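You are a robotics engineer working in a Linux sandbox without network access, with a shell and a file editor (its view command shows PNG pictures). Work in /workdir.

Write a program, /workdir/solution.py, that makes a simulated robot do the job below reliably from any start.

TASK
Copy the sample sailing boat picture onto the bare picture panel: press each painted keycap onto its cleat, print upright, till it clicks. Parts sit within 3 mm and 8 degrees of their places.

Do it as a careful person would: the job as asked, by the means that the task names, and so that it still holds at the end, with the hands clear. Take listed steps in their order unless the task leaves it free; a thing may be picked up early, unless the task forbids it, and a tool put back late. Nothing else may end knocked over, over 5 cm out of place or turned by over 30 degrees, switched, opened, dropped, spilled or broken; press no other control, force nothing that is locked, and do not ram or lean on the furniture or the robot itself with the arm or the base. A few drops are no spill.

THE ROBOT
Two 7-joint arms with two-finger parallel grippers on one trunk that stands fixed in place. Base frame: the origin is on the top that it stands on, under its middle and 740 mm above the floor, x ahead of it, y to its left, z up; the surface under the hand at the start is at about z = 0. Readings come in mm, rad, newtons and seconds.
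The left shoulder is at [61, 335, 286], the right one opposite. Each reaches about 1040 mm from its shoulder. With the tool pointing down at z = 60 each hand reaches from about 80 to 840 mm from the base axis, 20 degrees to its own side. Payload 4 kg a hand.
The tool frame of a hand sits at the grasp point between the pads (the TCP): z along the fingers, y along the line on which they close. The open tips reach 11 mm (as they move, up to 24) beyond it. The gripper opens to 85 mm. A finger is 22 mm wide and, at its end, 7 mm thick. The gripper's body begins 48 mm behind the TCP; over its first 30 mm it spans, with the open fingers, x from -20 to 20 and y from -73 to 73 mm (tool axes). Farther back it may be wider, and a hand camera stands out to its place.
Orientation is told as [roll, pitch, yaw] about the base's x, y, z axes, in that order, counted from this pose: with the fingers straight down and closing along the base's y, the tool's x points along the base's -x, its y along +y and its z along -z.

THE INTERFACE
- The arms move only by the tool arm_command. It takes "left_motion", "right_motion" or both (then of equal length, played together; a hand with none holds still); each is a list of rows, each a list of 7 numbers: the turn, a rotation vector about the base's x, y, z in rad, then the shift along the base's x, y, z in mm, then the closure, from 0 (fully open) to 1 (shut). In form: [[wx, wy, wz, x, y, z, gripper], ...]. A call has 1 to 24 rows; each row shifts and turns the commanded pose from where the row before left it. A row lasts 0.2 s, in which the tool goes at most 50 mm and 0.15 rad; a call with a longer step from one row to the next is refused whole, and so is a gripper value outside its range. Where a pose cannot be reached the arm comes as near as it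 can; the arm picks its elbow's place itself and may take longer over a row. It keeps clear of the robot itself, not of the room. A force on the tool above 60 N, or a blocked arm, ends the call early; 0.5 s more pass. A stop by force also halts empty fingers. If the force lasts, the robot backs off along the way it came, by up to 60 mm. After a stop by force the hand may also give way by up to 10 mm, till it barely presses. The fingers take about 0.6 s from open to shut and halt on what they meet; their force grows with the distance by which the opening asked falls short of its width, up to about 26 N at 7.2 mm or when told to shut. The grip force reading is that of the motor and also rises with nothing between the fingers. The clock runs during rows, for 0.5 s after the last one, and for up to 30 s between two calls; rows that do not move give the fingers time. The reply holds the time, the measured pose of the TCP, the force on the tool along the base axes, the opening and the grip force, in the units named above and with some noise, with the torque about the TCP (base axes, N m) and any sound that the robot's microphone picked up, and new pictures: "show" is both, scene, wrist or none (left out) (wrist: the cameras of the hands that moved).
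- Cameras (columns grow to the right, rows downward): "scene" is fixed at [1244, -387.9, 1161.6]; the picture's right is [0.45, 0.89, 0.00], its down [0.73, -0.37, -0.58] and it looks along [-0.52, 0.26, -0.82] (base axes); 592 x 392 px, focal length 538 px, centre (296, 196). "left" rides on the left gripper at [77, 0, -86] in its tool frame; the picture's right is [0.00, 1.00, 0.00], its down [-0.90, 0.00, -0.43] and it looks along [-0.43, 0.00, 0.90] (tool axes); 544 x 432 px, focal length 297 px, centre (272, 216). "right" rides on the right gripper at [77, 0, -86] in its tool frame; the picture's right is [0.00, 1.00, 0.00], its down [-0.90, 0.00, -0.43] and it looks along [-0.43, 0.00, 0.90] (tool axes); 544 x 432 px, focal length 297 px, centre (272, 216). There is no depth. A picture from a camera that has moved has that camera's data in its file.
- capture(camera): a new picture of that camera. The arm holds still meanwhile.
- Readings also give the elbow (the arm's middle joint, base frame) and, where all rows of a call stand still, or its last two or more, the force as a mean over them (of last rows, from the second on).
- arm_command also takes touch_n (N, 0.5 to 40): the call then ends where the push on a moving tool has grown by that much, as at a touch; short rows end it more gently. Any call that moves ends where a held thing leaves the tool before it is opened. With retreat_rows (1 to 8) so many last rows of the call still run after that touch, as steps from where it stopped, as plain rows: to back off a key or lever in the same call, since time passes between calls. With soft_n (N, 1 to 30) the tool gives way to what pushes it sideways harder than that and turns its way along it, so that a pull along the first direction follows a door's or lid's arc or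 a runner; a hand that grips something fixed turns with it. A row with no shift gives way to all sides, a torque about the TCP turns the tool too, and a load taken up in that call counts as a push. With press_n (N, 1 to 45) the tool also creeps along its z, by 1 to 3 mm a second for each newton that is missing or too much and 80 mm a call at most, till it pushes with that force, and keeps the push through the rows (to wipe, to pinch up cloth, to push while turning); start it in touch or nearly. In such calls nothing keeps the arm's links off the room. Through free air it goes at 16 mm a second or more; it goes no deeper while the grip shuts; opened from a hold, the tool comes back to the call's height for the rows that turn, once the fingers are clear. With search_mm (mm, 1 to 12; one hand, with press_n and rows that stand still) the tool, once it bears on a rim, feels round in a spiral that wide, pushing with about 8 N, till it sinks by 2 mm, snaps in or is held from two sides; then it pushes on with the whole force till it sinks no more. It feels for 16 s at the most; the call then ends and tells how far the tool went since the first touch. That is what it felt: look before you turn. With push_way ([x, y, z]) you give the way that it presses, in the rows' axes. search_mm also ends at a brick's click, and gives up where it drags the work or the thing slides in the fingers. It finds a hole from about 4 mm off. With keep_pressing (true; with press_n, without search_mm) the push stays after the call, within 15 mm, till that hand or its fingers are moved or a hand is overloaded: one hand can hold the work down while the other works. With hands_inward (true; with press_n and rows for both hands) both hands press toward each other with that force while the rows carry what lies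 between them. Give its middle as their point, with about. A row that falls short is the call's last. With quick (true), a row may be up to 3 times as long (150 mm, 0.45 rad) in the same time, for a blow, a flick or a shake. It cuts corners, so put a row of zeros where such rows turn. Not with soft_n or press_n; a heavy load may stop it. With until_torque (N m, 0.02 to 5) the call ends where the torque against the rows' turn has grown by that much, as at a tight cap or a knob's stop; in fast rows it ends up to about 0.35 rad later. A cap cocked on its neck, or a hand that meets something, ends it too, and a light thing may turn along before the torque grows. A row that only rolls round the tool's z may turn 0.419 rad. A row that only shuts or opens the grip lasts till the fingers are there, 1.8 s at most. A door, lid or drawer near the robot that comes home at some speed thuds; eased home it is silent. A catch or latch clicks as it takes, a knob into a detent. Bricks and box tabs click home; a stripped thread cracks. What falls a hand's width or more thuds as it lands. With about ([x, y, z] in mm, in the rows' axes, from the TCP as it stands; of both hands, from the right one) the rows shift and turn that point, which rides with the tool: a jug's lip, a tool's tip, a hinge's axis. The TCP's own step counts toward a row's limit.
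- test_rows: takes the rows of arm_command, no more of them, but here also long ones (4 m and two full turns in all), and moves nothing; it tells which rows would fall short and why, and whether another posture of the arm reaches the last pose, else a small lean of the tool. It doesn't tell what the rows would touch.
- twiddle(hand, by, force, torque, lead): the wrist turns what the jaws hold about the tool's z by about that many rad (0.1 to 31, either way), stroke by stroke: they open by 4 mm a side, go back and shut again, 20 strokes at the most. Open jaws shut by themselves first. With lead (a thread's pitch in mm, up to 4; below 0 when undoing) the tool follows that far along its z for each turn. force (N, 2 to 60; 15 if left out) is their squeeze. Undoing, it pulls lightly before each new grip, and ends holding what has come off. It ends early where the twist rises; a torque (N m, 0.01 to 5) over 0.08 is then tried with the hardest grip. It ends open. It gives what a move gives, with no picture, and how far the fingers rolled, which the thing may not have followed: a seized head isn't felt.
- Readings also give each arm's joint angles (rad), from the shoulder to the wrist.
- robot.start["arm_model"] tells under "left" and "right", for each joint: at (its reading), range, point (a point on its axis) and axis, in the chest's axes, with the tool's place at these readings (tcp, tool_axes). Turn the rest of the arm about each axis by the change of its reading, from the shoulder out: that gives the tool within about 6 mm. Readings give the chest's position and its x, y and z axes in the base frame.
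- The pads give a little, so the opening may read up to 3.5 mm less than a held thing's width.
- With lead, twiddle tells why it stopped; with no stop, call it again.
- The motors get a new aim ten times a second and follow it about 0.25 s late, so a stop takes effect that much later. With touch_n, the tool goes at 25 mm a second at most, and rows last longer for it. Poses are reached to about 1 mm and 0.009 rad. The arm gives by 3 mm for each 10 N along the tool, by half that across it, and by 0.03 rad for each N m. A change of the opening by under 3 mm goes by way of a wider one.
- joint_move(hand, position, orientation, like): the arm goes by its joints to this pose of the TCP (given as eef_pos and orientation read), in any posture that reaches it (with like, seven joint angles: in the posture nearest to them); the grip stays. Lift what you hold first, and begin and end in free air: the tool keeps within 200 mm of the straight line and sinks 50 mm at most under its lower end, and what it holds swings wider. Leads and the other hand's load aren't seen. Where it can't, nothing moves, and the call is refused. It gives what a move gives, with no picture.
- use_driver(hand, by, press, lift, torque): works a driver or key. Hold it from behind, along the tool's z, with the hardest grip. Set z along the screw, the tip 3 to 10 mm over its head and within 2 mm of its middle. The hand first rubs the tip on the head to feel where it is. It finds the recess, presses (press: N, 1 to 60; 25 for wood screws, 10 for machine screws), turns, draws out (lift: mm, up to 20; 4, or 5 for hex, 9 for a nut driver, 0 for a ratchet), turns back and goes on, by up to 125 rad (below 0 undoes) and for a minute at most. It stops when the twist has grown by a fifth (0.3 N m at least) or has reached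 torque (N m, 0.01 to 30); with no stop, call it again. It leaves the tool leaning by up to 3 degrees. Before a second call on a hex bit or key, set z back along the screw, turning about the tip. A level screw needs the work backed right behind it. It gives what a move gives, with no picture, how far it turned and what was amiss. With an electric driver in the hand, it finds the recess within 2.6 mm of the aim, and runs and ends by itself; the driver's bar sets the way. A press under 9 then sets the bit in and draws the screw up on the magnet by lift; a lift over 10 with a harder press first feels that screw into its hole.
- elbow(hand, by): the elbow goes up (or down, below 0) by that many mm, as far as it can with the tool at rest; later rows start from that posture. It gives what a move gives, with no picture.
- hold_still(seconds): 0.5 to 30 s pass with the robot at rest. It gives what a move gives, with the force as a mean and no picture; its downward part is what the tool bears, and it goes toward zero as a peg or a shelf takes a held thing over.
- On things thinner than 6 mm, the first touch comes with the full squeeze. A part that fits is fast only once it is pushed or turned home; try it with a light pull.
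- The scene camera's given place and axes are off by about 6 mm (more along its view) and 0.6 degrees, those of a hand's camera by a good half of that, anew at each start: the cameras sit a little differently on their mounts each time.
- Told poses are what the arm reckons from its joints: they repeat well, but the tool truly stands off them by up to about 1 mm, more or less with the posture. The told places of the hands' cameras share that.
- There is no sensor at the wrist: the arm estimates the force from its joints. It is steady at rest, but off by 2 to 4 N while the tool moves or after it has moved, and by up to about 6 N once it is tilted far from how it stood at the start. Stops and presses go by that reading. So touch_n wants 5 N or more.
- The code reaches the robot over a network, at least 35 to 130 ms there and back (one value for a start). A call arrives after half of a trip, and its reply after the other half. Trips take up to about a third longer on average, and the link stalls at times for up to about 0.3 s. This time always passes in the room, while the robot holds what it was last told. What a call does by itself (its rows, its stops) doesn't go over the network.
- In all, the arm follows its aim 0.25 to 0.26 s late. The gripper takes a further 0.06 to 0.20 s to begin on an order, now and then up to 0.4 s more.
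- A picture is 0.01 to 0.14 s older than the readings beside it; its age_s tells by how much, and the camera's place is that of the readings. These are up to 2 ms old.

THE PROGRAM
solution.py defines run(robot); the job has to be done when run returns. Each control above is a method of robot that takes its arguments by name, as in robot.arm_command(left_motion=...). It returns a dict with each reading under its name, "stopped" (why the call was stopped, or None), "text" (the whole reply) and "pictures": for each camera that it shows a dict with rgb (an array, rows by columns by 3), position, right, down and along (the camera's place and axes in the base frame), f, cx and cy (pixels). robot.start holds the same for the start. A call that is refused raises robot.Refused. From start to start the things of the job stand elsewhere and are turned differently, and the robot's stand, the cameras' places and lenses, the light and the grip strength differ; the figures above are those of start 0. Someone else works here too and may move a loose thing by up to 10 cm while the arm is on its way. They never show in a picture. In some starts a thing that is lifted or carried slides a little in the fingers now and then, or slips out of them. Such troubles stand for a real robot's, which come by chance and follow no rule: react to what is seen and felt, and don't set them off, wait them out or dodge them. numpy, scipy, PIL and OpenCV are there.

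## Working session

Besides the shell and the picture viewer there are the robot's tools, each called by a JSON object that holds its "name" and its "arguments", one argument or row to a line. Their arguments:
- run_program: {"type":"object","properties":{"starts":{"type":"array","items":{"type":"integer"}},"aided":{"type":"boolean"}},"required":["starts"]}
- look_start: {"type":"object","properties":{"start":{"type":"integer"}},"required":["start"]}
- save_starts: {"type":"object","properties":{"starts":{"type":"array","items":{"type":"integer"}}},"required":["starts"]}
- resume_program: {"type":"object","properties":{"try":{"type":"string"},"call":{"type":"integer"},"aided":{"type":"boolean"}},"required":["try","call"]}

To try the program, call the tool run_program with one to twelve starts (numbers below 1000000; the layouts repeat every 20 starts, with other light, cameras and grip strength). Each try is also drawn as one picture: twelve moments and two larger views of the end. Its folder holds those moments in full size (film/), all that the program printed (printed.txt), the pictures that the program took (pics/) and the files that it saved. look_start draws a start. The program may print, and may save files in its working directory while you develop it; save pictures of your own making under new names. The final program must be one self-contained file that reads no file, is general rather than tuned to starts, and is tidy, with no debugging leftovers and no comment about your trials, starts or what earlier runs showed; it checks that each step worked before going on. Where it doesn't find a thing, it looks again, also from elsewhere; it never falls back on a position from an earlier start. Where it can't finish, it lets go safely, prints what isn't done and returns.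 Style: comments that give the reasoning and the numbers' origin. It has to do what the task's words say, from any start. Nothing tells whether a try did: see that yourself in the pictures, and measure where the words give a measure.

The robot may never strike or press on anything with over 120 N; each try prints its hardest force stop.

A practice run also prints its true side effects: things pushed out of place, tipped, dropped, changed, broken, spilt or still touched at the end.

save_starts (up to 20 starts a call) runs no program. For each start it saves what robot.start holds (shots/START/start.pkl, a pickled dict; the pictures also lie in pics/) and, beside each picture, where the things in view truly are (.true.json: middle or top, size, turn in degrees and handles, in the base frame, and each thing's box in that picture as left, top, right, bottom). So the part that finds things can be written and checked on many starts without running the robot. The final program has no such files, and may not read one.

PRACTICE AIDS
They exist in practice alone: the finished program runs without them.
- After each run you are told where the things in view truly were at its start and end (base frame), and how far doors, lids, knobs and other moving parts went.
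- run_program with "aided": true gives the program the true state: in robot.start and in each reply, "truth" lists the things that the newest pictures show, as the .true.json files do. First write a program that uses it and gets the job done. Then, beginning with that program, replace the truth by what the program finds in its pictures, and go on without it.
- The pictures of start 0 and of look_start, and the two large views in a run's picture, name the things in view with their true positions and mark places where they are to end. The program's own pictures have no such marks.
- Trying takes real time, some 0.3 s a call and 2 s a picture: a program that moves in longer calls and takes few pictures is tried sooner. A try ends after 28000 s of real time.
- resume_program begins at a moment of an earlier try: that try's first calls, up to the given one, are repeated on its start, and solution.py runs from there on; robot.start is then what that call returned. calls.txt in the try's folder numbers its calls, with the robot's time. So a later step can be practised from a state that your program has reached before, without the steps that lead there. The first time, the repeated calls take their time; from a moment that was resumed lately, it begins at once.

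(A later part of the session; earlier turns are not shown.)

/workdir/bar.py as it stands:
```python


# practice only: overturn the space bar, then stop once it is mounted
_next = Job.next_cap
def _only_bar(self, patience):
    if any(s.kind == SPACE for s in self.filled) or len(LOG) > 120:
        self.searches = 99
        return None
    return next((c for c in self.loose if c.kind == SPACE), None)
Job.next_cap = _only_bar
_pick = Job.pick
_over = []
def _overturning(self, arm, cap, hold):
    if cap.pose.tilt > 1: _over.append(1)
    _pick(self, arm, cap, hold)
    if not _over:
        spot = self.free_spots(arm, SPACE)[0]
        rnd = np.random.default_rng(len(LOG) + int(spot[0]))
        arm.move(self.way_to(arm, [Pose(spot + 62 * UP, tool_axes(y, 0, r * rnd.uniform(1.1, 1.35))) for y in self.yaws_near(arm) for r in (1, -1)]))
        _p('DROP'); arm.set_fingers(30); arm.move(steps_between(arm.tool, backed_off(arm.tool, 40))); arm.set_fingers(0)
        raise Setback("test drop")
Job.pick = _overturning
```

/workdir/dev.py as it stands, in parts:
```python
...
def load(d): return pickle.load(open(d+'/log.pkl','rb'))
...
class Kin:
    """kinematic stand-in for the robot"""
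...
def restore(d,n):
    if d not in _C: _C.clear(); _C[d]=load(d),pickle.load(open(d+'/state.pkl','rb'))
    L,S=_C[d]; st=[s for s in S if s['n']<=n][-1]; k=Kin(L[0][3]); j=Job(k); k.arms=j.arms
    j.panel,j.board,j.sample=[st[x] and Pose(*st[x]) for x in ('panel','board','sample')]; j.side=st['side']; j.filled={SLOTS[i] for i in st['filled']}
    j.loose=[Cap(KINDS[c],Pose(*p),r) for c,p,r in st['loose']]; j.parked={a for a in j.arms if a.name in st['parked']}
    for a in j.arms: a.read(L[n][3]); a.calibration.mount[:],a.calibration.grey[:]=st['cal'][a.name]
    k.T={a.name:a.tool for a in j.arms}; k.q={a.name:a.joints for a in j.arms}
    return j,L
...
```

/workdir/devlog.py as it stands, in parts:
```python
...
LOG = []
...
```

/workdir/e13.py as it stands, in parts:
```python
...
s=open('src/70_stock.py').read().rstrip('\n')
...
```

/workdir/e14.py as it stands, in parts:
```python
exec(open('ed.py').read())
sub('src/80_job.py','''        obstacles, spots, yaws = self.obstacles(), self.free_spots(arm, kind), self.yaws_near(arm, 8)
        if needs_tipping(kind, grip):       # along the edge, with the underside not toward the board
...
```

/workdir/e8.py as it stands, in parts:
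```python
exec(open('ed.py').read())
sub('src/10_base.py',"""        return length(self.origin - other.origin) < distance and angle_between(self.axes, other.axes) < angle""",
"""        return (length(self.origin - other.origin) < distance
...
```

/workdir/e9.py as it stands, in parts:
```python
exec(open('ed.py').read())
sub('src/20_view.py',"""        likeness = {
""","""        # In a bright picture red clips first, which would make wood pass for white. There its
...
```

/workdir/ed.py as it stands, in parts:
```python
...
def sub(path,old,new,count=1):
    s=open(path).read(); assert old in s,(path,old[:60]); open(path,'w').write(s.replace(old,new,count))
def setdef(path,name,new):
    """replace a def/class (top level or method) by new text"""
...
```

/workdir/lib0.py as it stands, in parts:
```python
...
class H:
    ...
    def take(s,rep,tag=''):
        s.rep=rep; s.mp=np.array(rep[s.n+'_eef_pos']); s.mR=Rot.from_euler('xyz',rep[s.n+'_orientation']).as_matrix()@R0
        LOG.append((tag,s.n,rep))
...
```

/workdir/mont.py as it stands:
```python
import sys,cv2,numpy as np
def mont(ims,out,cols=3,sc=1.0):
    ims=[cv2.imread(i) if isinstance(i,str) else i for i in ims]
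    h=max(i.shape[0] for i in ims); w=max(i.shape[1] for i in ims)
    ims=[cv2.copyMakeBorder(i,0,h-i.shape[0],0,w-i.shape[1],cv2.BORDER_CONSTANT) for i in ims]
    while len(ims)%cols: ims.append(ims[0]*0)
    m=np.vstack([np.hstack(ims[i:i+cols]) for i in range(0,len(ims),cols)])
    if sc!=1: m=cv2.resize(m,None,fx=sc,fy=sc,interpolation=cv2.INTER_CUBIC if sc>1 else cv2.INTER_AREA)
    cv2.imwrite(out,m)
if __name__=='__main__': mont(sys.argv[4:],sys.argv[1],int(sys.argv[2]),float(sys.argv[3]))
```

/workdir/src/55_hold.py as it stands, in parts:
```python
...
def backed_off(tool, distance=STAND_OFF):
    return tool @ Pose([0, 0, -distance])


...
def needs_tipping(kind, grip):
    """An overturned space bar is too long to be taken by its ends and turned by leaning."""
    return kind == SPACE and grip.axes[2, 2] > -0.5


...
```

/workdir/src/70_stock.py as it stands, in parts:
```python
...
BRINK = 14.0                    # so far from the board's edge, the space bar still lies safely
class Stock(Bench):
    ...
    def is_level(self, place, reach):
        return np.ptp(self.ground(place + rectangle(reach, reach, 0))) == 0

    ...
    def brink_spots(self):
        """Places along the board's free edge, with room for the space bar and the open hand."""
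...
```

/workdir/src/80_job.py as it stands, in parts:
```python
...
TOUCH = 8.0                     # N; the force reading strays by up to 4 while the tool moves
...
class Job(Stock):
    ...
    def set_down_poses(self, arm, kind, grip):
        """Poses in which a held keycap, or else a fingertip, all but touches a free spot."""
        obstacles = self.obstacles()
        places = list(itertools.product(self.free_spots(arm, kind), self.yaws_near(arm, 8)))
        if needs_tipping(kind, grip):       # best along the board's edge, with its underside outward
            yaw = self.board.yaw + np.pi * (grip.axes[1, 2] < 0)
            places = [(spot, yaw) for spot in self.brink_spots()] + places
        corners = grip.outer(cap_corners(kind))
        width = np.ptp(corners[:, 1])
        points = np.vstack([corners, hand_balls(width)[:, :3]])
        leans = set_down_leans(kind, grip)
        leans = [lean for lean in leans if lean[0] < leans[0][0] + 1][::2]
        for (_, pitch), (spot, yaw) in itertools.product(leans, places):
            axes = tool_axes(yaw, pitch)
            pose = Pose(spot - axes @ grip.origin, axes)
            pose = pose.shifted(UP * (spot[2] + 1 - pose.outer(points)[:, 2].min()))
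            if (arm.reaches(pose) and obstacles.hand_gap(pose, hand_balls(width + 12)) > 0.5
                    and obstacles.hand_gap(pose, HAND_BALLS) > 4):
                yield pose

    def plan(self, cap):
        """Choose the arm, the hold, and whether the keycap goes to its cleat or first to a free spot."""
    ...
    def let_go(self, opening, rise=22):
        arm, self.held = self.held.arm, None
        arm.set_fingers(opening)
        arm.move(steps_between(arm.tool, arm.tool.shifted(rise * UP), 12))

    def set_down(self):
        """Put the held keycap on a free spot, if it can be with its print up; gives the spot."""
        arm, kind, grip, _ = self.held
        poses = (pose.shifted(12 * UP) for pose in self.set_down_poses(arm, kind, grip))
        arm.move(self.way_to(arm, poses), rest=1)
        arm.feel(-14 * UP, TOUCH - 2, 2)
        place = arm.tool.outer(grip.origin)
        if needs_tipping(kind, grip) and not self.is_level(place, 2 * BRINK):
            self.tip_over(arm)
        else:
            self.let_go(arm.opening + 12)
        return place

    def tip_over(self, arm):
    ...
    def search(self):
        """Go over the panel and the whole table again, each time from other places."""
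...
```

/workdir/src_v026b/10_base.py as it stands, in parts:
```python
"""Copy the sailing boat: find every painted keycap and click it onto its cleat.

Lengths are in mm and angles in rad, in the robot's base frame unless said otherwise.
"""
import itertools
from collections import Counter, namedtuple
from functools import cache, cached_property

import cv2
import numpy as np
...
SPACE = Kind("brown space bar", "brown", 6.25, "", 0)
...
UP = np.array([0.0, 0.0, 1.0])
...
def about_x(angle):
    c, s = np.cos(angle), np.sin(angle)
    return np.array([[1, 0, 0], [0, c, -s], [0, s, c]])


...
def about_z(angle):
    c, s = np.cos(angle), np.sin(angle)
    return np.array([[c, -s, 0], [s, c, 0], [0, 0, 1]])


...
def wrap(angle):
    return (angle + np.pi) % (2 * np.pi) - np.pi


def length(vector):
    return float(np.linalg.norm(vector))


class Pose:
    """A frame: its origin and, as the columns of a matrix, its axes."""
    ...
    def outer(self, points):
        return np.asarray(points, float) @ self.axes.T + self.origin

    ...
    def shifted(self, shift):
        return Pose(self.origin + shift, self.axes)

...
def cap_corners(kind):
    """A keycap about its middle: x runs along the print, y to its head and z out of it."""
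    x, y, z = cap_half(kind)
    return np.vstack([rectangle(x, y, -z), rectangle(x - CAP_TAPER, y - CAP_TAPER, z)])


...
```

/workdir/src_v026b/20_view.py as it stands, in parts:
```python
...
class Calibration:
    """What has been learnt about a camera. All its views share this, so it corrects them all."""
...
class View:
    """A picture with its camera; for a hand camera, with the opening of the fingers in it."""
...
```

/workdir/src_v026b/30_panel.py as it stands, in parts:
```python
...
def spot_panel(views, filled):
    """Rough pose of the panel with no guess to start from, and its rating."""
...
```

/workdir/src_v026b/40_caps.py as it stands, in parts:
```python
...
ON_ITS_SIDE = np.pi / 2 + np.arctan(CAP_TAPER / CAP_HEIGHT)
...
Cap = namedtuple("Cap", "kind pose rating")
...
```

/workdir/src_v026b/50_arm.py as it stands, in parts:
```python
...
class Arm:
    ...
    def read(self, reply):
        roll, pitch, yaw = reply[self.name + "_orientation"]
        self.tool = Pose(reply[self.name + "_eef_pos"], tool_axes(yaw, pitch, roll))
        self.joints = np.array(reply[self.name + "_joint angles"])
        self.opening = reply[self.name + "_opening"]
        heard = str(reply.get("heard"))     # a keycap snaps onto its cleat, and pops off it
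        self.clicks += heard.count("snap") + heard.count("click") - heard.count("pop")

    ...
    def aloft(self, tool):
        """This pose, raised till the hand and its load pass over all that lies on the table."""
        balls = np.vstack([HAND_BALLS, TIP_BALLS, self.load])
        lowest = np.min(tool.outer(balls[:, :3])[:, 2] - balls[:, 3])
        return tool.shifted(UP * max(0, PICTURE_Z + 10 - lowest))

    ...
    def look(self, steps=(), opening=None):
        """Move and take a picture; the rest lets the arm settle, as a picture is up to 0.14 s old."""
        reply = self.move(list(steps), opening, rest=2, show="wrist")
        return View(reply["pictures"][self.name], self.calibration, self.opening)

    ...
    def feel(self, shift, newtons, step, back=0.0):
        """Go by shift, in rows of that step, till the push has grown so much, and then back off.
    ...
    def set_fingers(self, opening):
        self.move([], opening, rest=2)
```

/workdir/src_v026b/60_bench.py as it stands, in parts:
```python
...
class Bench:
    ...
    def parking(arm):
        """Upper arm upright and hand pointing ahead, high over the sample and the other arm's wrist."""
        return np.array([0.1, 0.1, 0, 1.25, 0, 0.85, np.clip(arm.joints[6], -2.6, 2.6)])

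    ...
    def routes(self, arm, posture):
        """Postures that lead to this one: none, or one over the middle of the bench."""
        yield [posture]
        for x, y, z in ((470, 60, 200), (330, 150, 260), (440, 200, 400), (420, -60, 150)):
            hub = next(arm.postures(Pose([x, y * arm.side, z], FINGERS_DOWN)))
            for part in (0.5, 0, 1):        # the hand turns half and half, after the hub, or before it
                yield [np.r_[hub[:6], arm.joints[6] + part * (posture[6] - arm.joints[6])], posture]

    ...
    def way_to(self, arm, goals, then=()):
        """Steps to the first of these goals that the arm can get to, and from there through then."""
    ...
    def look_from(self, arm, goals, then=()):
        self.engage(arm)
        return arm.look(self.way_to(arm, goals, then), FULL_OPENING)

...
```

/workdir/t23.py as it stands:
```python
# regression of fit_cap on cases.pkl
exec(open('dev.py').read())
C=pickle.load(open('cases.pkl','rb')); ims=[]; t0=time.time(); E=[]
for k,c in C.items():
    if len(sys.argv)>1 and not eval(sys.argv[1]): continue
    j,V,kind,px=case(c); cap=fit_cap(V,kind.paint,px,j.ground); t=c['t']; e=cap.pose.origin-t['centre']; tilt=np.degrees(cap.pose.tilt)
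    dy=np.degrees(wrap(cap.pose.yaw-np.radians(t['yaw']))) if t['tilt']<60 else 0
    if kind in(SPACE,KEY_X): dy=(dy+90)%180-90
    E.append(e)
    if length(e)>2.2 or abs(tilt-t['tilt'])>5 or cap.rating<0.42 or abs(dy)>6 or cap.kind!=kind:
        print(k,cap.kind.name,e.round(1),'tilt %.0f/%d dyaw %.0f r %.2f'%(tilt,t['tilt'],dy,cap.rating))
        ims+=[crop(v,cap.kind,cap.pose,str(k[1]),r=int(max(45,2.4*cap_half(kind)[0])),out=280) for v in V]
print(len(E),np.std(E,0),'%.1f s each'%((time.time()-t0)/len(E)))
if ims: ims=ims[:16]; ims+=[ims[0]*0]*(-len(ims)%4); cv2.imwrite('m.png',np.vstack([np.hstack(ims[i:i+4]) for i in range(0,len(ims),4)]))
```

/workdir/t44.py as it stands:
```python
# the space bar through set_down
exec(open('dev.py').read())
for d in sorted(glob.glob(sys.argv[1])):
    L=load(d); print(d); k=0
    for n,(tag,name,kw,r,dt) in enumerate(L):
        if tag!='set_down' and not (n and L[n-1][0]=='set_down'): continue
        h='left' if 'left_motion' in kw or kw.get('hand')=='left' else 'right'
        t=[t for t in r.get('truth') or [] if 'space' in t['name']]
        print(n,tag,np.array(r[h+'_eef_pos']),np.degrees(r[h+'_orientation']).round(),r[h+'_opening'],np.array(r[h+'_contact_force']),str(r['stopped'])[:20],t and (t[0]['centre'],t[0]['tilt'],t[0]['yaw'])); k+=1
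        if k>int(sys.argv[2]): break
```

{"name": "run_program", "arguments": {
  "starts": [25,39,38],
  "aided": true
}}

```text
start 25: the program ran to its end; ended at 265 s after 84 calls; force stops 0; side effects: none; picture: runs/029_start25/film.png
truly, at the start (base frame, mm): bare picture panel middle [520.0, 70.0, 23.0], turned 0.0 degrees; wide painted keycap middle [800.0, 19.0, 16.0], turned -33.0 degrees; wide painted keycap middle [207.0, -194.0, 7.0], turned 135.0 degrees; wide painted keycap middle [768.0, -269.0, 7.0], turned 42.0 degrees; long painted keycap middle [464.0, -180.0, 7.0], turned -172.0 degrees; long painted keycap middle [683.0, -188.0, 7.0], turned -132.0 degrees; painted space bar middle [256.0, 148.0, 16.0], turned 138.0 degrees; square painted keycap middle [367.0, 16.0, 16.0], turned 92.0 degrees; square painted keycap middle [726.0, 30.0, 16.0], turned -127.0 degrees; wide painted keycap middle [425.0, -132.0, 7.0], turned 173.0 degrees; wide painted keycap middle [736.0, 123.0, 16.0], turned -168.0 degrees; wide painted keycap middle [280.0, 5.0, 16.0], turned 135.0 degrees; square painted keycap middle [804.0, 93.0, 16.0], turned 108.0 degrees; wide painted keycap middle [167.0, 38.0, 16.0], turned -47.0 degrees; square painted keycap middle [329.0, -1.0, 16.0], turned -26.0 degrees; wide painted keycap middle [166.0, -96.0, 16.0], turned 112.0 degrees
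truly, at the end (base frame, mm): bare picture panel middle [520.0, 70.0, 23.0], turned 0.0 degrees; wide painted keycap middle [800.0, 19.0, 16.0], turned -33.0 degrees; wide painted keycap middle [207.0, -194.0, 7.0], turned 135.0 degrees; wide painted keycap middle [768.0, -269.0, 7.0], turned 42.0 degrees; long painted keycap middle [464.0, -180.0, 7.0], turned -172.0 degrees; long painted keycap middle [683.0, -188.0, 7.0], turned -132.0 degrees; painted space bar middle [520.0, 26.0, 38.0], turned 180.0 degrees; square painted keycap middle [367.0, 16.0, 16.0], turned 92.0 degrees; square painted keycap middle [726.0, 30.0, 16.0], turned -127.0 degrees; wide painted keycap middle [425.0, -132.0, 7.0], turned 173.0 degrees; wide painted keycap middle [736.0, 123.0, 16.0], turned -168.0 degrees; wide painted keycap middle [280.0, 5.0, 16.0], turned 135.0 degrees; square painted keycap middle [804.0, 93.0, 16.0], turned 108.0 degrees; wide painted keycap middle [167.0, 38.0, 16.0], turned -47.0 degrees; square painted keycap middle [329.0, -1.0, 16.0], turned -26.0 degrees; wide painted keycap middle [166.0, -96.0, 16.0], turned 112.0 degrees
Setback: test drop.
Not done: blue Back, blue Back, blue Back, brown Shift, brown Shift, brown X, brown X, red R, red Caps, white Enter, white Enter, red Caps, white Enter, white W, red R, white Enter, white W, green Tab
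real 355 s, in calls 306 s

start 39: the program ran to its end; ended at 370 s after 125 calls; force stops 0; side effects: none; picture: runs/029_start39/film.png
truly, at the start (base frame, mm): bare picture panel middle [530.0, -70.0, 23.0], turned 180.0 degrees; wide painted keycap middle [628.0, 138.0, 7.0], turned -139.0 degrees; wide painted keycap middle [762.0, -128.0, 16.0], turned 117.0 degrees; wide painted keycap middle [198.0, -118.0, 16.0], turned 9.0 degrees; long painted keycap middle [204.0, -2.0, 16.0], turned -86.0 degrees; long painted keycap middle [201.0, -163.0, 16.0], turned 170.0 degrees; painted space bar middle [874.0, -70.0, 16.0], turned 87.0 degrees; square painted keycap middle [278.0, 43.0, 16.0], turned -37.0 degrees; square painted keycap middle [233.0, 148.0, 7.0], turned 36.0 degrees; wide painted keycap middle [796.0, -36.0, 16.0], turned -91.0 degrees; wide painted keycap middle [289.0, -162.0, 16.0], turned 175.0 degrees; wide painted keycap middle [600.0, 196.0, 7.0], turned 119.0 degrees; square painted keycap middle [409.0, 209.0, 7.0], turned 70.0 degrees; wide painted keycap middle [621.0, 278.0, 7.0], turned -169.0 degrees; square painted keycap middle [877.0, 90.0, 16.0], turned -93.0 degrees; wide painted keycap middle [736.0, -174.0, 16.0], turned -8.0 degrees
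truly, at the end (base frame, mm): bare picture panel middle [533.0, -71.0, 23.0], turned -179.0 degrees; wide painted keycap middle [628.0, 138.0, 7.0], turned -139.0 degrees; wide painted keycap middle [762.0, -128.0, 16.0], turned 117.0 degrees; wide painted keycap middle [198.0, -118.0, 16.0], turned 9.0 degrees; long painted keycap middle [204.0, -2.0, 16.0], turned -86.0 degrees; long painted keycap middle [201.0, -163.0, 16.0], turned 170.0 degrees; painted space bar middle [317.0, -44.0, 16.0], turned 80.0 degrees; square painted keycap middle [278.0, 43.0, 16.0], turned -37.0 degrees; square painted keycap middle [233.0, 148.0, 7.0], turned 36.0 degrees; wide painted keycap middle [796.0, -36.0, 16.0], turned -91.0 degrees; wide painted keycap middle [289.0, -162.0, 16.0], turned 175.0 degrees; wide painted keycap middle [600.0, 196.0, 7.0], turned 119.0 degrees; square painted keycap middle [409.0, 209.0, 7.0], turned 70.0 degrees; wide painted keycap middle [621.0, 278.0, 7.0], turned -169.0 degrees; square painted keycap middle [877.0, 90.0, 16.0], turned -93.0 degrees; wide painted keycap middle [736.0, -174.0, 16.0], turned -8.0 degrees
Setback: test drop.
Setback: test drop.
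Setback: the fingers missed the brown space bar.
Not done: blue Back, blue Back, blue Back, brown Shift, brown Shift, brown X, brown space bar, brown X, red R, red Caps, white Enter, white Enter, red Caps, white Enter, white W, red R, white Enter, white W, green Tab
real 490 s, in calls 408 s

start 38: the program ran to its end; ended at 423 s after 132 calls; force stops 0; side effects: none; picture: runs/029_start38/film.png
truly, at the start (base frame, mm): bare picture panel middle [520.0, 70.0, 23.0], turned 0.0 degrees; wide painted keycap middle [728.0, -260.0, 7.0], turned 51.0 degrees; wide painted keycap middle [245.0, 172.0, 16.0], turned -176.0 degrees; wide painted keycap middle [576.0, -104.0, 16.0], turned -162.0 degrees; long painted keycap middle [623.0, -201.0, 7.0], turned -107.0 degrees; long painted keycap middle [858.0, -21.0, 16.0], turned 88.0 degrees; painted space bar middle [308.0, 110.0, 16.0], turned 6.0 degrees; square painted keycap middle [776.0, -27.0, 16.0], turned -161.0 degrees; square painted keycap middle [713.0, -185.0, 7.0], turned 170.0 degrees; wide painted keycap middle [190.0, -65.0, 16.0], turned -38.0 degrees; wide painted keycap middle [746.0, 93.0, 16.0], turned 56.0 degrees; wide painted keycap middle [345.0, 168.0, 16.0], turned -35.0 degrees; square painted keycap middle [475.0, -150.0, 7.0], turned 134.0 degrees; wide painted keycap middle [171.0, 2.0, 16.0], turned -170.0 degrees; square painted keycap middle [208.0, 107.0, 16.0], turned 162.0 degrees; wide painted keycap middle [260.0, -107.0, 16.0], turned 21.0 degrees
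truly, at the end (base frame, mm): bare picture panel middle [520.0, 70.0, 23.0], turned 0.0 degrees; wide painted keycap middle [728.0, -260.0, 7.0], turned 51.0 degrees; wide painted keycap middle [245.0, 172.0, 16.0], turned -176.0 degrees; wide painted keycap middle [576.0, -104.0, 16.0], turned -162.0 degrees; long painted keycap middle [623.0, -201.0, 7.0], turned -107.0 degrees; long painted keycap middle [858.0, -21.0, 16.0], turned 88.0 degrees; painted space bar middle [351.0, -281.0, 8.0], turned -67.0 degrees; square painted keycap middle [776.0, -27.0, 16.0], turned -161.0 degrees; square painted keycap middle [713.0, -185.0, 7.0], turned 170.0 degrees; wide painted keycap middle [190.0, -65.0, 16.0], turned -38.0 degrees; wide painted keycap middle [746.0, 93.0, 16.0], turned 56.0 degrees; wide painted keycap middle [345.0, 168.0, 16.0], turned -35.0 degrees; square painted keycap middle [475.0, -150.0, 7.0], turned 134.0 degrees; wide painted keycap middle [171.0, 2.0, 16.0], turned -171.0 degrees; square painted keycap middle [208.0, 107.0, 16.0], turned 162.0 degrees; wide painted keycap middle [260.0, -107.0, 16.0], turned 21.0 degrees
Setback: test drop.
Setback: test drop.
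Not done: blue Back, blue Back, blue Back, brown Shift, brown Shift, brown X, brown space bar, brown X, red R, red Caps, white Enter, white Enter, red Caps, white Enter, white W, red R, white Enter, white W, green Tab
real 539 s, in calls 466 s
```

```bash
cd /workdir; python t44.py 'runs/029_start25' 14 | cut -c1-150; for s in 25 39 38; do echo == $s; grep -E ' study|SETB|set_down' runs/029_start$s/trace.txt | sed 's/brown space bar//; s/ w [0-9].*,/,/; s/ F .* open/ open/' | cut -c1-130; done
```

```text
runs/029_start25
54 set_down [319.5 -94.5  52. ] [-0.  0. -0.] 12.9 [ 0.3 -1.6 -1. ] None ([319.0, -95.0, 30.0], 95, 180.0)
55 set_down [319.6 -95.   39.2] [-0.  0. -0.] 12.9 [-0.4 -2.4  2.7] stopped in row 7 (le ([320.0, -96.0, 17.0], 95, 180.0)
56 set_down [319.5 -94.9  39.1] [-0.  0. -0.] 60.0 [-0.2 -2.3  0.5] None ([320.0, -95.0, 17.0], 100, 180.0)
57 set_down [319.3 -95.7  28.1] [-0.  0. -0.] 60.5 [ 0.6 -0.9  3.2] stopped in row 9 (le ([320.0, -95.0, 17.0], 100, 180.0)
58 set_down [319.8 -94.8  29.3] [-0.  0. -0.] 60.0 [ 0.3 -3.1  0.6] None ([320.0, -95.0, 17.0], 100, 180.0)
59 set_down [ 319.5 -157.3   31.7] [ 0.  0. -0.] 60.7 [ 1.1 -0.5  3.5] None ([319.0, -132.0, 7.0], 0, 179.0)
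60 advance [337.4 -95.   84.8] [-0.  0. -0.] 85.1 [ 0.7 -1.5  0. ] None ([319.0, -132.0, 7.0], 0, 179.0)
== 25
 114.8 #29 study ( [255.7 147.2  15.5] yaw 138 tilt 0 r 0.76, (left, hold [-42.   0.   0.], True))
 153.0 #41 SETBACK in pick test drop
 187.9 #49 study ( [ 341.2 -185.3    7.7] yaw -42 tilt 100 r 0.79, (left, hold [-41.7   0.  -10. ], False))
 210.9 #59 set_down left [ 319.5 -157.3   31.7] open 60.7 [-0.2  0.1  0. ]
 231.2 #64 study ( [ 317.5 -131.8    6.5] yaw -1 tilt 0 r 0.75, (left, hold [179.4   0.    0. ], True))
== 39
 142.4 #34 study ( [875.  -69.8  15.5] yaw 86 tilt 0 r 0.84, (right, hold [ 54.6 -37.2  -0. ], False))
 159.6 #43 SETBACK in pick test drop
 180.3 #50 study ( [280.4 -47.7  15.5] yaw 81 tilt 0 r 0.72, (right, hold [80.8  0.   0. ], True))
 199.9 #62 SETBACK in pick test drop
 217.6 #67 study ( [313.6 -44.7  16.7] yaw 79 tilt 100 r 0.85, (right, hold [-100.6    0.   -10. ], False))
 232.0 #75 set_down right [325.  -45.6  60.6] open 25.2 [-101.     0.    -0.1]
 262.9 #82 study ( [326.  -44.8  16.7] yaw -101 tilt 100 r 0.81, (right, hold [78.9  0.  10. ], False))
 277.4 #90 set_down right [324.3 -45.3  60.8] open 25.2 [79.4  0.  -0.2]
 292.5 #94 study ( [325.9 -45.1  16.7] yaw 79 tilt 100 r 0.84, (right, hold [79.4  0.  10. ], False))
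 307.5 #102 set_down right [325.  -45.1  60.3] open 25.2 [79.3 -0.2  0.2]
 322.6 #106 study ( [325.1 -44.   16.7] yaw 80 tilt 100 r 0.83, (right, hold [79.6  0.  10. ], False))
 337.0 #114 set_down right [325.2 -45.2  62.6] open 14.8 [79.8  0.1 -0.4]
 352.0 #118 study ( [316.8 -43.9  16.7] yaw 80 tilt 100 r 0.72, (right, hold [79.6  0.   5. ], False))
 361.2 #122 SETBACK in pick the fingers missed the 
== 38
 118.3 #30 study ( [308.5 111.2  15.5] yaw 6 tilt 0 r 0.82, (left, hold [6. 0. 0.], True))
 151.2 #41 SETBACK in pick test drop
 179.5 #50 set_down left [ 350.2 -280.3   49.1] open 28.4 [-53.9  -0.1  -0.1]
 201.3 #59 study ( [ 351.3 -278.4    6.5] yaw -54 tilt 0 r 0.74, (left, hold [126.1   0.    0. ], True))
 218.6 #67 SETBACK in pick test drop
 248.1 #74 study ( [ 333.5 -297.4    7.7] yaw -68 tilt 100 r 0.73, (left, hold [-67.7   0.    5. ], False))
 262.9 #82 set_down left [ 349.8 -280.    51.2] open 24.8 [-67.8  -0.3  -0.1]
 301.3 #90 study ( [ 352.6 -279.4    7.7] yaw -67 tilt 100 r 0.79, (left, hold [112.6   0.  -10. ], False))
 316.7 #98 set_down left [ 350.2 -280.8   52.1] open 25.2 [112.6   0.1   0.1]
 346.6 #105 study ( [ 350.8 -279.9    7.7] yaw -67 tilt 100 r 0.77, (left, hold [-67.5   0.   10. ], False))
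 360.9 #113 set_down left [ 350.2 -281.1   51.8] open 25.2 [-67.6   0.    0. ]
 399.6 #121 study ( [ 349.8 -280.6    7.7] yaw 113 tilt 100 r 0.81, (left, hold [112.7  -0.  -10. ], False))
 413.9 #129 set_down left [ 350.4 -279.5   51.6] open 25.2 [112.7   0.1  -0.1]
```

```bash
cd /workdir && cat > e15.py <<'EOF'
exec(open('ed.py').read())
sub('src/80_job.py','''        if needs_tipping(kind, grip) and not self.is_level(place, 2 * BRINK):
            self.tip_over(arm)
        else:
            self.let_go(arm.opening + 12)
        return place
''','''        if needs_tipping(kind, grip):
            if not self.is_level(place, 2 * BRINK):
                return self.tip_over(arm, place)
            self.troubles.append(place)     # so it waits till others have made room at the edge
        self.let_go(arm.opening + 12)
        return place
''')
setdef('src/80_job.py','tip_over','''
    def tip_over(self, arm, place):
        """Nudge the space bar off the board's edge, which tips it a quarter turn; gives its new place.

        One pad skims the board and goes on till a finger has room between the step and the bar.
        """
        self.held, outward = None, -self.board.axes[:, 1]
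        arm.set_fingers(60)         # the other pad leaves it room to tip
        arm.feel(-18 * UP, TOUCH, 2, back=2)
        arm.feel((arm.opening / 2 + BRINK + 18) * outward, TOUCH, 4)
        return place + (BRINK + 25) * outward
''')
sub('bar.py','''    return next((c for c in self.loose if c.kind == SPACE), None)''','''    bar = next((c for c in self.loose if c.kind == SPACE), None)
    if bar and bar.pose.tilt > 1 and not any(s[0] < 400 for s in self.brink_spots()):
        return min((c for c in self.loose if c is not bar), key=lambda c: length(c.pose.origin - [310, -125 * self.side, 0]))
    return bar''')
sub('bar.py','len(LOG) > 120','len(LOG) > 200')
EOF
python e15.py; sh build.sh bar.py; python lint.py; cat > t45.py <<'EOF'
exec(open('dev.py').read())
for d,n in (('runs/029_start39',82),('runs/029_start38',90)):
    j,L=restore(d,n); print([round(s[0]) for s in j.brink_spots()])
    rnd=np.random.default_rng(0)
    for k in range(6):
        j,L=restore(d,n); tilt,z=((ON_ITS_SIDE,7.7),(np.pi,6.5))[k%2]
        cap=Cap(SPACE,Pose([rnd.uniform(250,750),-j.side*rnd.uniform(180,260),z],about_z(rnd.uniform(-3,3))@about_x(tilt)),.7); j.loose=[cap]
        a,h,dr=j.plan(cap); j.look_from(a,[backed_off(h.tool)],[h.tool,a.aloft(h.tool)]); j.loose=[]
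        a.load=np.c_[h.grip.outer(cap_corners(SPACE)),np.full(8,6.)]
        g=j.way_to(a,(p.shifted(12*UP) for p in j.set_down_poses(a,SPACE,h.grip)))[-1]
        print(a.name,g.origin.round(),((g@h.grip).axes[:,2]@j.board.axes).round(1),end='; ')
    print()
EOF
python t45.py
```

```text
undefined []
attr undefined ['EDGE_STEPS', 'PRINT_WORTH', 'EDGE_WORTH']
once only ['__matmul__']
long lines 0 max 108
[729, 749, 769, 789]
right [333.  95.  55.] [-0.  1.  0.]; right [329.  95.  50.] [-0.  0. -1.]; right [325.  95.  55.] [0. 1. 0.]; right [342.  95.  50.] [-0.  0. -1.]; right [320.  95.  54.] [ 0.  1. -0.]; right [329.  95.  50.] [ 0.  0. -1.]; 
[800, 820, 840]
left [320. -95.  53.] [-0.  1.  0.]; left [320. -94.  50.] [-0.  0. -1.]; right [320. -95.  53.] [0. 1. 0.]; right [320. -94.  50.] [ 0. -0. -1.]; right [320. -95.  53.] [-0.  1.  0.]; left [320. -94.  50.] [-0.  0. -1.]; 
```

{"name": "run_program", "arguments": {
  "starts": [23,26,39],
  "aided": true
}}

```text
start 23: the program ran to its end; ended at 430 s after 145 calls; force stops 0; side effects: none; picture: runs/030_start23/film.png
truly, at the start (base frame, mm): bare picture panel middle [520.0, 70.0, 23.0], turned 0.0 degrees; wide painted keycap middle [479.0, -130.0, 7.0], turned 17.0 degrees; wide painted keycap middle [245.0, -246.0, 7.0], turned 6.0 degrees; wide painted keycap middle [873.0, 29.0, 16.0], turned 149.0 degrees; long painted keycap middle [790.0, 14.0, 16.0], turned 163.0 degrees; long painted keycap middle [709.0, 15.0, 16.0], turned -66.0 degrees; painted space bar middle [361.0, 113.0, 16.0], turned -102.0 degrees; square painted keycap middle [434.0, -147.0, 7.0], turned -142.0 degrees; square painted keycap middle [775.0, -193.0, 7.0], turned -170.0 degrees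; wide painted keycap middle [364.0, 208.0, 16.0], turned -162.0 degrees; wide painted keycap middle [814.0, 120.0, 16.0], turned -57.0 degrees; wide painted keycap middle [534.0, -203.0, 7.0], turned -83.0 degrees; square painted keycap middle [755.0, 184.0, 16.0], turned -88.0 degrees; wide painted keycap middle [268.0, -98.0, 16.0], turned 20.0 degrees; square painted keycap middle [304.0, 168.0, 16.0], turned -134.0 degrees; wide painted keycap middle [381.0, -177.0, 7.0], turned -45.0 degrees
truly, at the end (base frame, mm): bare picture panel middle [520.0, 70.0, 23.0], turned 0.0 degrees; wide painted keycap middle [479.0, -130.0, 7.0], turned 17.0 degrees; wide painted keycap middle [245.0, -246.0, 7.0], turned 6.0 degrees; wide painted keycap middle [873.0, 29.0, 16.0], turned 149.0 degrees; long painted keycap middle [790.0, 14.0, 16.0], turned 163.0 degrees; long painted keycap middle [709.0, 15.0, 16.0], turned -66.0 degrees; painted space bar middle [520.0, 26.0, 38.0], turned 0.0 degrees; square painted keycap middle [434.0, -147.0, 7.0], turned -142.0 degrees; square painted keycap middle [775.0, -193.0, 7.0], turned -170.0 degrees; wide painted keycap middle [364.0, 208.0, 16.0], turned -162.0 degrees; wide painted keycap middle [814.0, 120.0, 16.0], turned -57.0 degrees; wide painted keycap middle [534.0, -203.0, 7.0], turned -83.0 degrees; square painted keycap middle [755.0, 184.0, 16.0], turned -88.0 degrees; wide painted keycap middle [284.0, 74.0, 17.0], turned -6.0 degrees; square painted keycap middle [304.0, 168.0, 16.0], turned -134.0 degrees; wide painted keycap middle [309.0, -247.0, 7.0], turned 137.0 degrees
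Setback: the fingers met something on the way to the brown space bar.
Setback: test drop.
Setback: test drop.
Setback: test drop.
Setback: test drop.
Not done: blue Back, blue Back, blue Back, brown Shift, brown Shift, brown X, brown X, red R, red Caps, white Enter, white Enter, red Caps, white Enter, white W, red R, white Enter, white W, green Tab
real 580 s, in calls 484 s

start 26: the program ran to its end; ended at 514 s after 170 calls; force stops 0; side effects: none; picture: runs/030_start26/film.png
truly, at the start (base frame, mm): bare picture panel middle [520.0, 70.0, 23.0], turned 0.0 degrees; wide painted keycap middle [704.0, 2.0, 16.0], turned -32.0 degrees; wide painted keycap middle [204.0, -1.0, 16.0], turned 108.0 degrees; wide painted keycap middle [710.0, 192.0, 16.0], turned -139.0 degrees; long painted keycap middle [546.0, -191.0, 7.0], turned -90.0 degrees; long painted keycap middle [668.0, 105.0, 16.0], turned -70.0 degrees; painted space bar middle [315.0, 187.0, 16.0], turned 101.0 degrees; square painted keycap middle [506.0, -171.0, 7.0], turned -127.0 degrees; square painted keycap middle [647.0, -157.0, 7.0], turned -36.0 degrees; wide painted keycap middle [236.0, -65.0, 16.0], turned -24.0 degrees; wide painted keycap middle [726.0, 102.0, 16.0], turned -117.0 degrees; wide painted keycap middle [422.0, -246.0, 7.0], turned -159.0 degrees; square painted keycap middle [750.0, -36.0, 16.0], turned 41.0 degrees; wide painted keycap middle [231.0, -210.0, 7.0], turned 113.0 degrees; square painted keycap middle [503.0, -121.0, 7.0], turned -170.0 degrees; wide painted keycap middle [600.0, -163.0, 7.0], turned 178.0 degrees
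truly, at the end (base frame, mm): bare picture panel middle [520.0, 70.0, 23.0], turned 0.0 degrees; wide painted keycap middle [704.0, 2.0, 16.0], turned -32.0 degrees; wide painted keycap middle [204.0, -1.0, 16.0], turned 108.0 degrees; wide painted keycap middle [710.0, 192.0, 16.0], turned -139.0 degrees; long painted keycap middle [546.0, -191.0, 7.0], turned -90.0 degrees; long painted keycap middle [668.0, 105.0, 16.0], turned -70.0 degrees; painted space bar middle [520.0, 26.0, 38.0], turned 0.0 degrees; square painted keycap middle [506.0, -171.0, 7.0], turned -127.0 degrees; square painted keycap middle [647.0, -157.0, 7.0], turned -36.0 degrees; wide painted keycap middle [309.0, 149.0, 16.0], turned -22.0 degrees; wide painted keycap middle [726.0, 102.0, 16.0], turned -117.0 degrees; wide painted keycap middle [422.0, -246.0, 7.0], turned -159.0 degrees; square painted keycap middle [750.0, -36.0, 16.0], turned 41.0 degrees; wide painted keycap middle [231.0, -210.0, 7.0], turned 113.0 degrees; square painted keycap middle [503.0, -121.0, 7.0], turned -170.0 degrees; wide painted keycap middle [600.0, -163.0, 7.0], turned 178.0 degrees
Setback: the left arm stopped: stopped in row 20 (left hand): the held thing left the tool; the commanded pose is now the measured one.
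Setback: test drop.
Setback: test drop.
Setback: test drop.
Setback: test drop.
Setback: the fingers missed the brown space bar.
Not done: blue Back, blue Back, blue Back, brown Shift, brown Shift, brown X, brown X, red R, red Caps, white Enter, white Enter, red Caps, white Enter, white W, red R, white Enter, white W, green Tab
real 669 s, in calls 561 s

start 39: the program ran to its end; ended at 358 s after 114 calls; force stops 0; side effects: none; picture: runs/030_start39/film.png
truly, at the start (base frame, mm): bare picture panel middle [530.0, -70.0, 23.0], turned 180.0 degrees; wide painted keycap middle [628.0, 138.0, 7.0], turned -139.0 degrees; wide painted keycap middle [762.0, -128.0, 16.0], turned 117.0 degrees; wide painted keycap middle [198.0, -118.0, 16.0], turned 9.0 degrees; long painted keycap middle [204.0, -2.0, 16.0], turned -86.0 degrees; long painted keycap middle [201.0, -163.0, 16.0], turned 170.0 degrees; painted space bar middle [874.0, -70.0, 16.0], turned 87.0 degrees; square painted keycap middle [278.0, 43.0, 16.0], turned -37.0 degrees; square painted keycap middle [233.0, 148.0, 7.0], turned 36.0 degrees; wide painted keycap middle [796.0, -36.0, 16.0], turned -91.0 degrees; wide painted keycap middle [289.0, -162.0, 16.0], turned 175.0 degrees; wide painted keycap middle [600.0, 196.0, 7.0], turned 119.0 degrees; square painted keycap middle [409.0, 209.0, 7.0], turned 70.0 degrees; wide painted keycap middle [621.0, 278.0, 7.0], turned -169.0 degrees; square painted keycap middle [877.0, 90.0, 16.0], turned -93.0 degrees; wide painted keycap middle [736.0, -174.0, 16.0], turned -8.0 degrees
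truly, at the end (base frame, mm): bare picture panel middle [534.0, -71.0, 23.0], turned -179.0 degrees; wide painted keycap middle [628.0, 138.0, 7.0], turned -139.0 degrees; wide painted keycap middle [762.0, -128.0, 16.0], turned 117.0 degrees; wide painted keycap middle [198.0, -118.0, 16.0], turned 9.0 degrees; long painted keycap middle [204.0, -2.0, 16.0], turned -86.0 degrees; long painted keycap middle [201.0, -163.0, 16.0], turned 170.0 degrees; painted space bar middle [534.0, -28.0, 38.0], turned -179.0 degrees; square painted keycap middle [317.0, 218.0, 8.0], turned -97.0 degrees; square painted keycap middle [220.0, 132.0, 8.0], turned -12.0 degrees; wide painted keycap middle [796.0, -36.0, 16.0], turned -91.0 degrees; wide painted keycap middle [289.0, -162.0, 16.0], turned 175.0 degrees; wide painted keycap middle [600.0, 196.0, 7.0], turned 119.0 degrees; square painted keycap middle [409.0, 209.0, 7.0], turned 70.0 degrees; wide painted keycap middle [621.0, 278.0, 7.0], turned -169.0 degrees; square painted keycap middle [877.0, 90.0, 16.0], turned -93.0 degrees; wide painted keycap middle [736.0, -174.0, 16.0], turned -8.0 degrees
Setback: test drop.
Setback: the right arm stopped: stopped in row 13 (right hand): the held thing left the tool; the commanded pose is now the measured one.
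Setback: test drop.
Not done: blue Back, blue Back, blue Back, brown Shift, brown Shift, brown X, brown X, red R, red Caps, white Enter, white Enter, red Caps, white Enter, white W, red R, white Enter, white W, green Tab
real 471 s, in calls 402 s
```

```bash
cd /workdir; for s in 23 26 39; do echo == $s; grep -E ' study .*space|SETB|set_down' runs/030_start$s/trace.txt | grep -v 'test drop' | sed 's/brown space bar//; s/ w [0-9].*,/,/; s/ F .* open/ open/' | cut -c1-100; done; cat > t46.py <<'EOF'
# when did the panel move (aided runs)
exec(open('dev.py').read())
for d in sorted(glob.glob(sys.argv[1])):
    L=load(d); old=None
    for n,(tag,name,kw,r,dt) in enumerate(L):
        t=[t for t in r.get('truth') or [] if 'bare' in t['name']]
        if t:
            p=np.array(t[0]['centre'])
            if old is not None and length(p-old[1])>=2: print(d,old[0],n,tag,name,p-old[1])
            old=n,p
EOF
python t46.py 'runs/030_*'; python t46.py 'runs/020_*'
```

```text
== 23
 108.8 #27 study ( [361.9 113.9  15.5] yaw 78 tilt 0 r 0.78, (left, hold [78.4  0.   0. ], True))
 118.8 #29 SETBACK in pick the fingers met something on the way to the 
 139.5 #34 study ( [375.3  49.7  15.5] yaw 80 tilt 0 r 0.78, (left, hold [79.6  0.   0. ], True))
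 210.3 #62 set_down left [350.6 -55.6  59.3] open 28.4 [170.7  -0.1  -0.3]
 312.9 #96 study ( [ 311.6 -328.8    6.5] yaw 132 tilt 180 r 0.74, (left, hold [131.9   0.    0. ], 
 336.2 #107 set_down left [ 321.6 -157.1   29.7] open 59.6 [179.7  -0.3  -0.3]
 360.6 #113 study ( [ 321.  -135.     7.7] yaw 180 tilt 100 r 0.80, (left, hold [ -0.4   0.  -10. ],
 382.8 #123 set_down left [ 320.5 -157.9   31.4] open 60.3 [-0.3 -0.1  0.2]
 398.4 #127 study ( [ 320.7 -131.9    6.5] yaw 0 tilt 0 r 0.74, (left, hold [0.1 0.  0. ], True))
== 26
 122.1 #32 study ( [314.5 186.8  15.5] yaw -79 tilt 0 r 0.75, (left, hold [-79.1   0.    0. ], True)
 137.8 #37 SETBACK in pick the left arm stopped: stopped in row 20 (left hand): the held thing left 
 159.6 #43 study ( [342.2 101.5  15.5] yaw 40 tilt 0 r 0.80, (left, hold [-139.7    0.     0. ], Tru
 192.7 #57 set_down left [ 325.4 -205.6   49. ] open 28.9 [130.4  -0.1   0. ]
 225.8 #66 study ( [ 324.7 -206.     6.5] yaw 130 tilt 0 r 0.78, (left, hold [-49.6   0.    0. ], Tr
 295.4 #85 study ( [ 307.9 -220.8    6.5] yaw 130 tilt 0 r 0.77, (left, hold [130.   0.   0.], True)
 375.3 #112 study ( [ 320.1 -206.     6.5] yaw -51 tilt 0 r 0.64, (left, hold [128.9   0.    0. ], T
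 386.0 #117 SETBACK in pick the fingers missed the 
 408.4 #123 study ( [ 320.9 -303.8    6.5] yaw 129 tilt 180 r 0.63, (left, hold [-51.1   0.    0. ],
 431.0 #134 set_down left [ 319.1 -158.    29.2] open 60.8 [0.1 0.1 0.1]
 446.2 #138 study ( [ 317.8 -134.5    7.7] yaw -180 tilt 100 r 0.82, (left, hold [  0.1   0.  -10. ]
 469.8 #150 set_down left [ 318.7 -157.5   29.8] open 60.0 [-0.3  0.   0. ]
 485.2 #154 study ( [ 319.1 -134.2    6.5] yaw -0 tilt 0 r 0.80, (left, hold [179.6   0.    0. ], Tr
== 39
 140.9 #34 study ( [875.1 -69.3  15.5] yaw 86 tilt 0 r 0.84, (right, hold [ 54.9 -37.2   0. ], False
 222.8 #58 SETBACK in pick the right arm stopped: stopped in row 13 (right hand): the held thing lef
 280.1 #80 study ( [247.7 -46.2  16.7] yaw 91 tilt 100 r 0.82, (right, hold [-88.7   0.  -10. ], Fal
 304.1 #90 set_down right [329.3 156.9  29.5] open 60.0 [-179.8    0.     0.1]
 320.0 #94 study ( [331.3 133.7   6.5] yaw 0 tilt 0 r 0.74, (right, hold [-179.7    0.     0. ], Tru
runs/030_start39 41 42 pick arm_command [ 4. -1.  0.]
```

```bash
cd /workdir && cat > t47.py <<'EOF'
exec(open('dev.py').read())
import re
for d in sorted(glob.glob('runs/02[89]_*')+glob.glob('runs/030_*')):
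    L=load(d); out=[]
    for l in open(d+'/trace.txt'):
        m=re.search(r'#(\d+) identify (\d) brown space bar .* tilt (\d+) r ([\d.]+)',l)
        if m:
            n=int(m[1]); t=[t for t in L[n][3].get('truth') or [] if 'space' in t['name']]
            if t and abs(t[0]['tilt']-int(m[3]))>10: out.append((n,m[2],m[3],t[0]['tilt'],m[4]))
    print(d,out)
L=load('runs/030_start39')
for n in (40,41,42,43): r=L[n][3]; print(n,L[n][1],r['right_eef_pos'],np.degrees(r['right_orientation']).round(),r['right_opening'])
EOF
python t47.py; grep -n DROP runs/030_start39/trace.txt | head -1
```

```text
runs/028_start23 [(38, '1', '0', 180, '0.80'), (53, '1', '0', 180, '0.69'), (67, '1', '0', 180, '0.68'), (81, '1', '0', 180, '0.65'), (96, '1', '0', 180, '0.67')]
runs/028_start24 [(99, '1', '0', 180, '0.75'), (127, '1', '0', 180, '0.76')]
runs/028_start26 [(46, '1', '0', 180, '0.76'), (107, '1', '0', 180, '0.79'), (136, '1', '0', 180, '0.77')]
runs/029_start25 []
runs/029_start38 [(70, '1', '0', 100, '0.78'), (71, '2', '0', 100, '0.77')]
runs/029_start39 [(116, '1', '0', 180, '0.59'), (117, '2', '0', 180, '0.60'), (118, '2', '100', 180, '0.72')]
runs/030_start23 []
runs/030_start26 [(111, '1', '0', 180, '0.57'), (112, '2', '0', 180, '0.64'), (120, '1', '0', 180, '0.82')]
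runs/030_start39 []
40 arm_command [324.3, -44.4, 71.6] [74. -0. 54.] 15.6
41 arm_command [324.3, -44.5, 71.5] [74. -0. 54.] 30.4
42 arm_command [356.3, -66.7, 82.8] [74. -0. 54.] 30.4
43 arm_command [356.2, -66.6, 82.8] [74. -0. 54.] 0.0
8: 155.5 #40 DROP
```

```bash
cd /workdir && cat > e16.py <<'EOF'
exec(open('ed.py').read())
sub('src/10_base.py','''click it onto its cleat.

Lengths''','''click it onto its cleat.

The hand cameras are first calibrated on the panel's cleats, and then sweep the table. Each keycap
is measured from two sides by fitting its shape and its print. One that lies upright goes straight
onto its cleat; one that is overturned or awkward to reach is first set down where it is easier to
take. It is let go on the cleat and pressed home with the shut fingertips, and its height, its click
and a picture tell whether that worked. After any setback the job goes on from a new look.

Lengths''')
s=open('src/20_view.py').read().replace('trial','guess'); open('src/20_view.py','w').write(s)
EOF
python e16.py; sh build.sh; python lint.py; grep -n '.\{109,\}' src/*.py
(OMP_NUM_THREADS=1 python t23.py > r23b.txt 2>&1 &) ; cat > t48.py <<'EOF'
exec(open('dev.py').read())
S=set()
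for f in sorted(glob.glob('shots/*/start.pkl')):
    j=Job(Kin(pickle.load(open(f,'rb'))))
    for a in j.arms: assert len(list(j.routes(a,j.parking(a))))==13; S.add(tuple(a.shoulder.round(-1).tolist()))
print(S)
for s in range(1000,1020):
    st=pickle.load(open('shots/%d/start.pkl'%s,'rb')); t=json.load(open('shots/%d/pics/000_scene.true.json'%s))['things'][0]
    p,r=spot_panel([View(p,Calibration(),None if n=='scene' else 85.) for n,p in st['pictures'].items()],set())
    print('%d:%.0fmm,%.0fdeg,r%.2f'%(s,length(p.origin[:2]-t['centre'][:2]),abs(np.degrees(wrap(p.yaw-np.radians(t['yaw'])))),r),end=' ')
EOF
OMP_NUM_THREADS=1 python t48.py; echo; OMP_NUM_THREADS=1 timeout 450 python t36.py 'runs/02[02]_*' 2>&1 | tr '\n' ';'
```

```text
undefined []
attr undefined ['EDGE_STEPS', 'PRINT_WORTH', 'EDGE_WORTH']
once only ['__matmul__']
long lines 0 max 108
{(60.0, 330.0, 290.0), (60.0, -340.0, 290.0), (60.0, -330.0, 290.0), (60.0, 340.0, 290.0)}
1000:2mm,1deg,r0.77 1001:2mm,0deg,r0.67 1002:5mm,0deg,r0.77 1003:6mm,0deg,r0.68 1004:4mm,0deg,r0.72 1005:6mm,0deg,r0.62 1006:6mm,1deg,r0.69 1007:3mm,0deg,r0.73 1008:5mm,0deg,r0.63 1009:0mm,0deg,r0.72 1010:5mm,0deg,r0.80 1011:2mm,0deg,r0.81 1012:1mm,0deg,r0.51 1013:3mm,0deg,r0.67 1014:5mm,0deg,r0.66 1015:3mm,0deg,r0.61 1016:3mm,0deg,r0.64 1017:2mm,1deg,r0.69 1018:3mm,1deg,r0.63 1019:4mm,0deg,r0.68 
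020_start22 19 19 12s [];020_start25 19 19 16s [];020_start29 19 19 19s [];020_start30 19 19 13s [];020_start32 19 19 32s [];020_start33 19 19 13s [];020_start37 19 19 21s [];020_start39 19 19 19s [];022_start63 19 19 19s [];022_start65 19 19 21s [];022_start67 19 19 16s [];022_start71 19 19 24s [];022_start74 19 19 9s [];022_start78 19 19 18s [];
```

```bash
cd /workdir && for i in $(seq 56); do pgrep -f t23.py >/dev/null || break; sleep 10; done; diff r23.txt r23b.txt
```

```text
5c5
< ('023_start34', 202) brown Shift [ 1.6 -0.2  0.7] tilt 100/0 dyaw 0 r 0.33
---
> ('023_start34', 202) brown Shift [ 0.2  1.4 -0.5] tilt 0/0 dyaw -178 r 0.31
7c7
< ('023_start34', 208) brown Shift [ 2.1 -1.   2.2] tilt 1/0 dyaw -0 r 0.49
---
> ('023_start34', 208) brown Shift [ 2.  -0.9  2.1] tilt 1/0 dyaw -0 r 0.49
11c11
< ('023_start45', 200) white Enter [-0.5 -1.4  0. ] tilt 6/21 dyaw -1 r 0.55
---
> ('023_start45', 200) white Enter [-0.6 -1.4 -0. ] tilt 6/21 dyaw -1 r 0.55
16,17c16
< ('023_start45', 572) white W [-1.8  1.6 -0.3] tilt 100/100 dyaw 0 r 0.37
< ('023_start51', 180) white Enter [-0.7 -1.6 -0.5] tilt 180/180 dyaw 0 r 0.41
---
> ('023_start51', 180) white Enter [-0.7 -1.5 -0.5] tilt 180/180 dyaw 0 r 0.42
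19c18
< 166 [0.76 0.78 1.83] 3.3 s each
---
> 166 [0.74 0.78 1.83] 3.7 s each
```

```bash
cd /workdir && cat src/*.py > solution.py && cp solution.py final_v031.py && cp -r src src_v031 && wc -l solution.py && grep -n -i -E 'truth|start [0-9]|trial|run [0-9]|open\(|pickle|TODO|debug|practice' solution.py
```

```text
2128 solution.py
```

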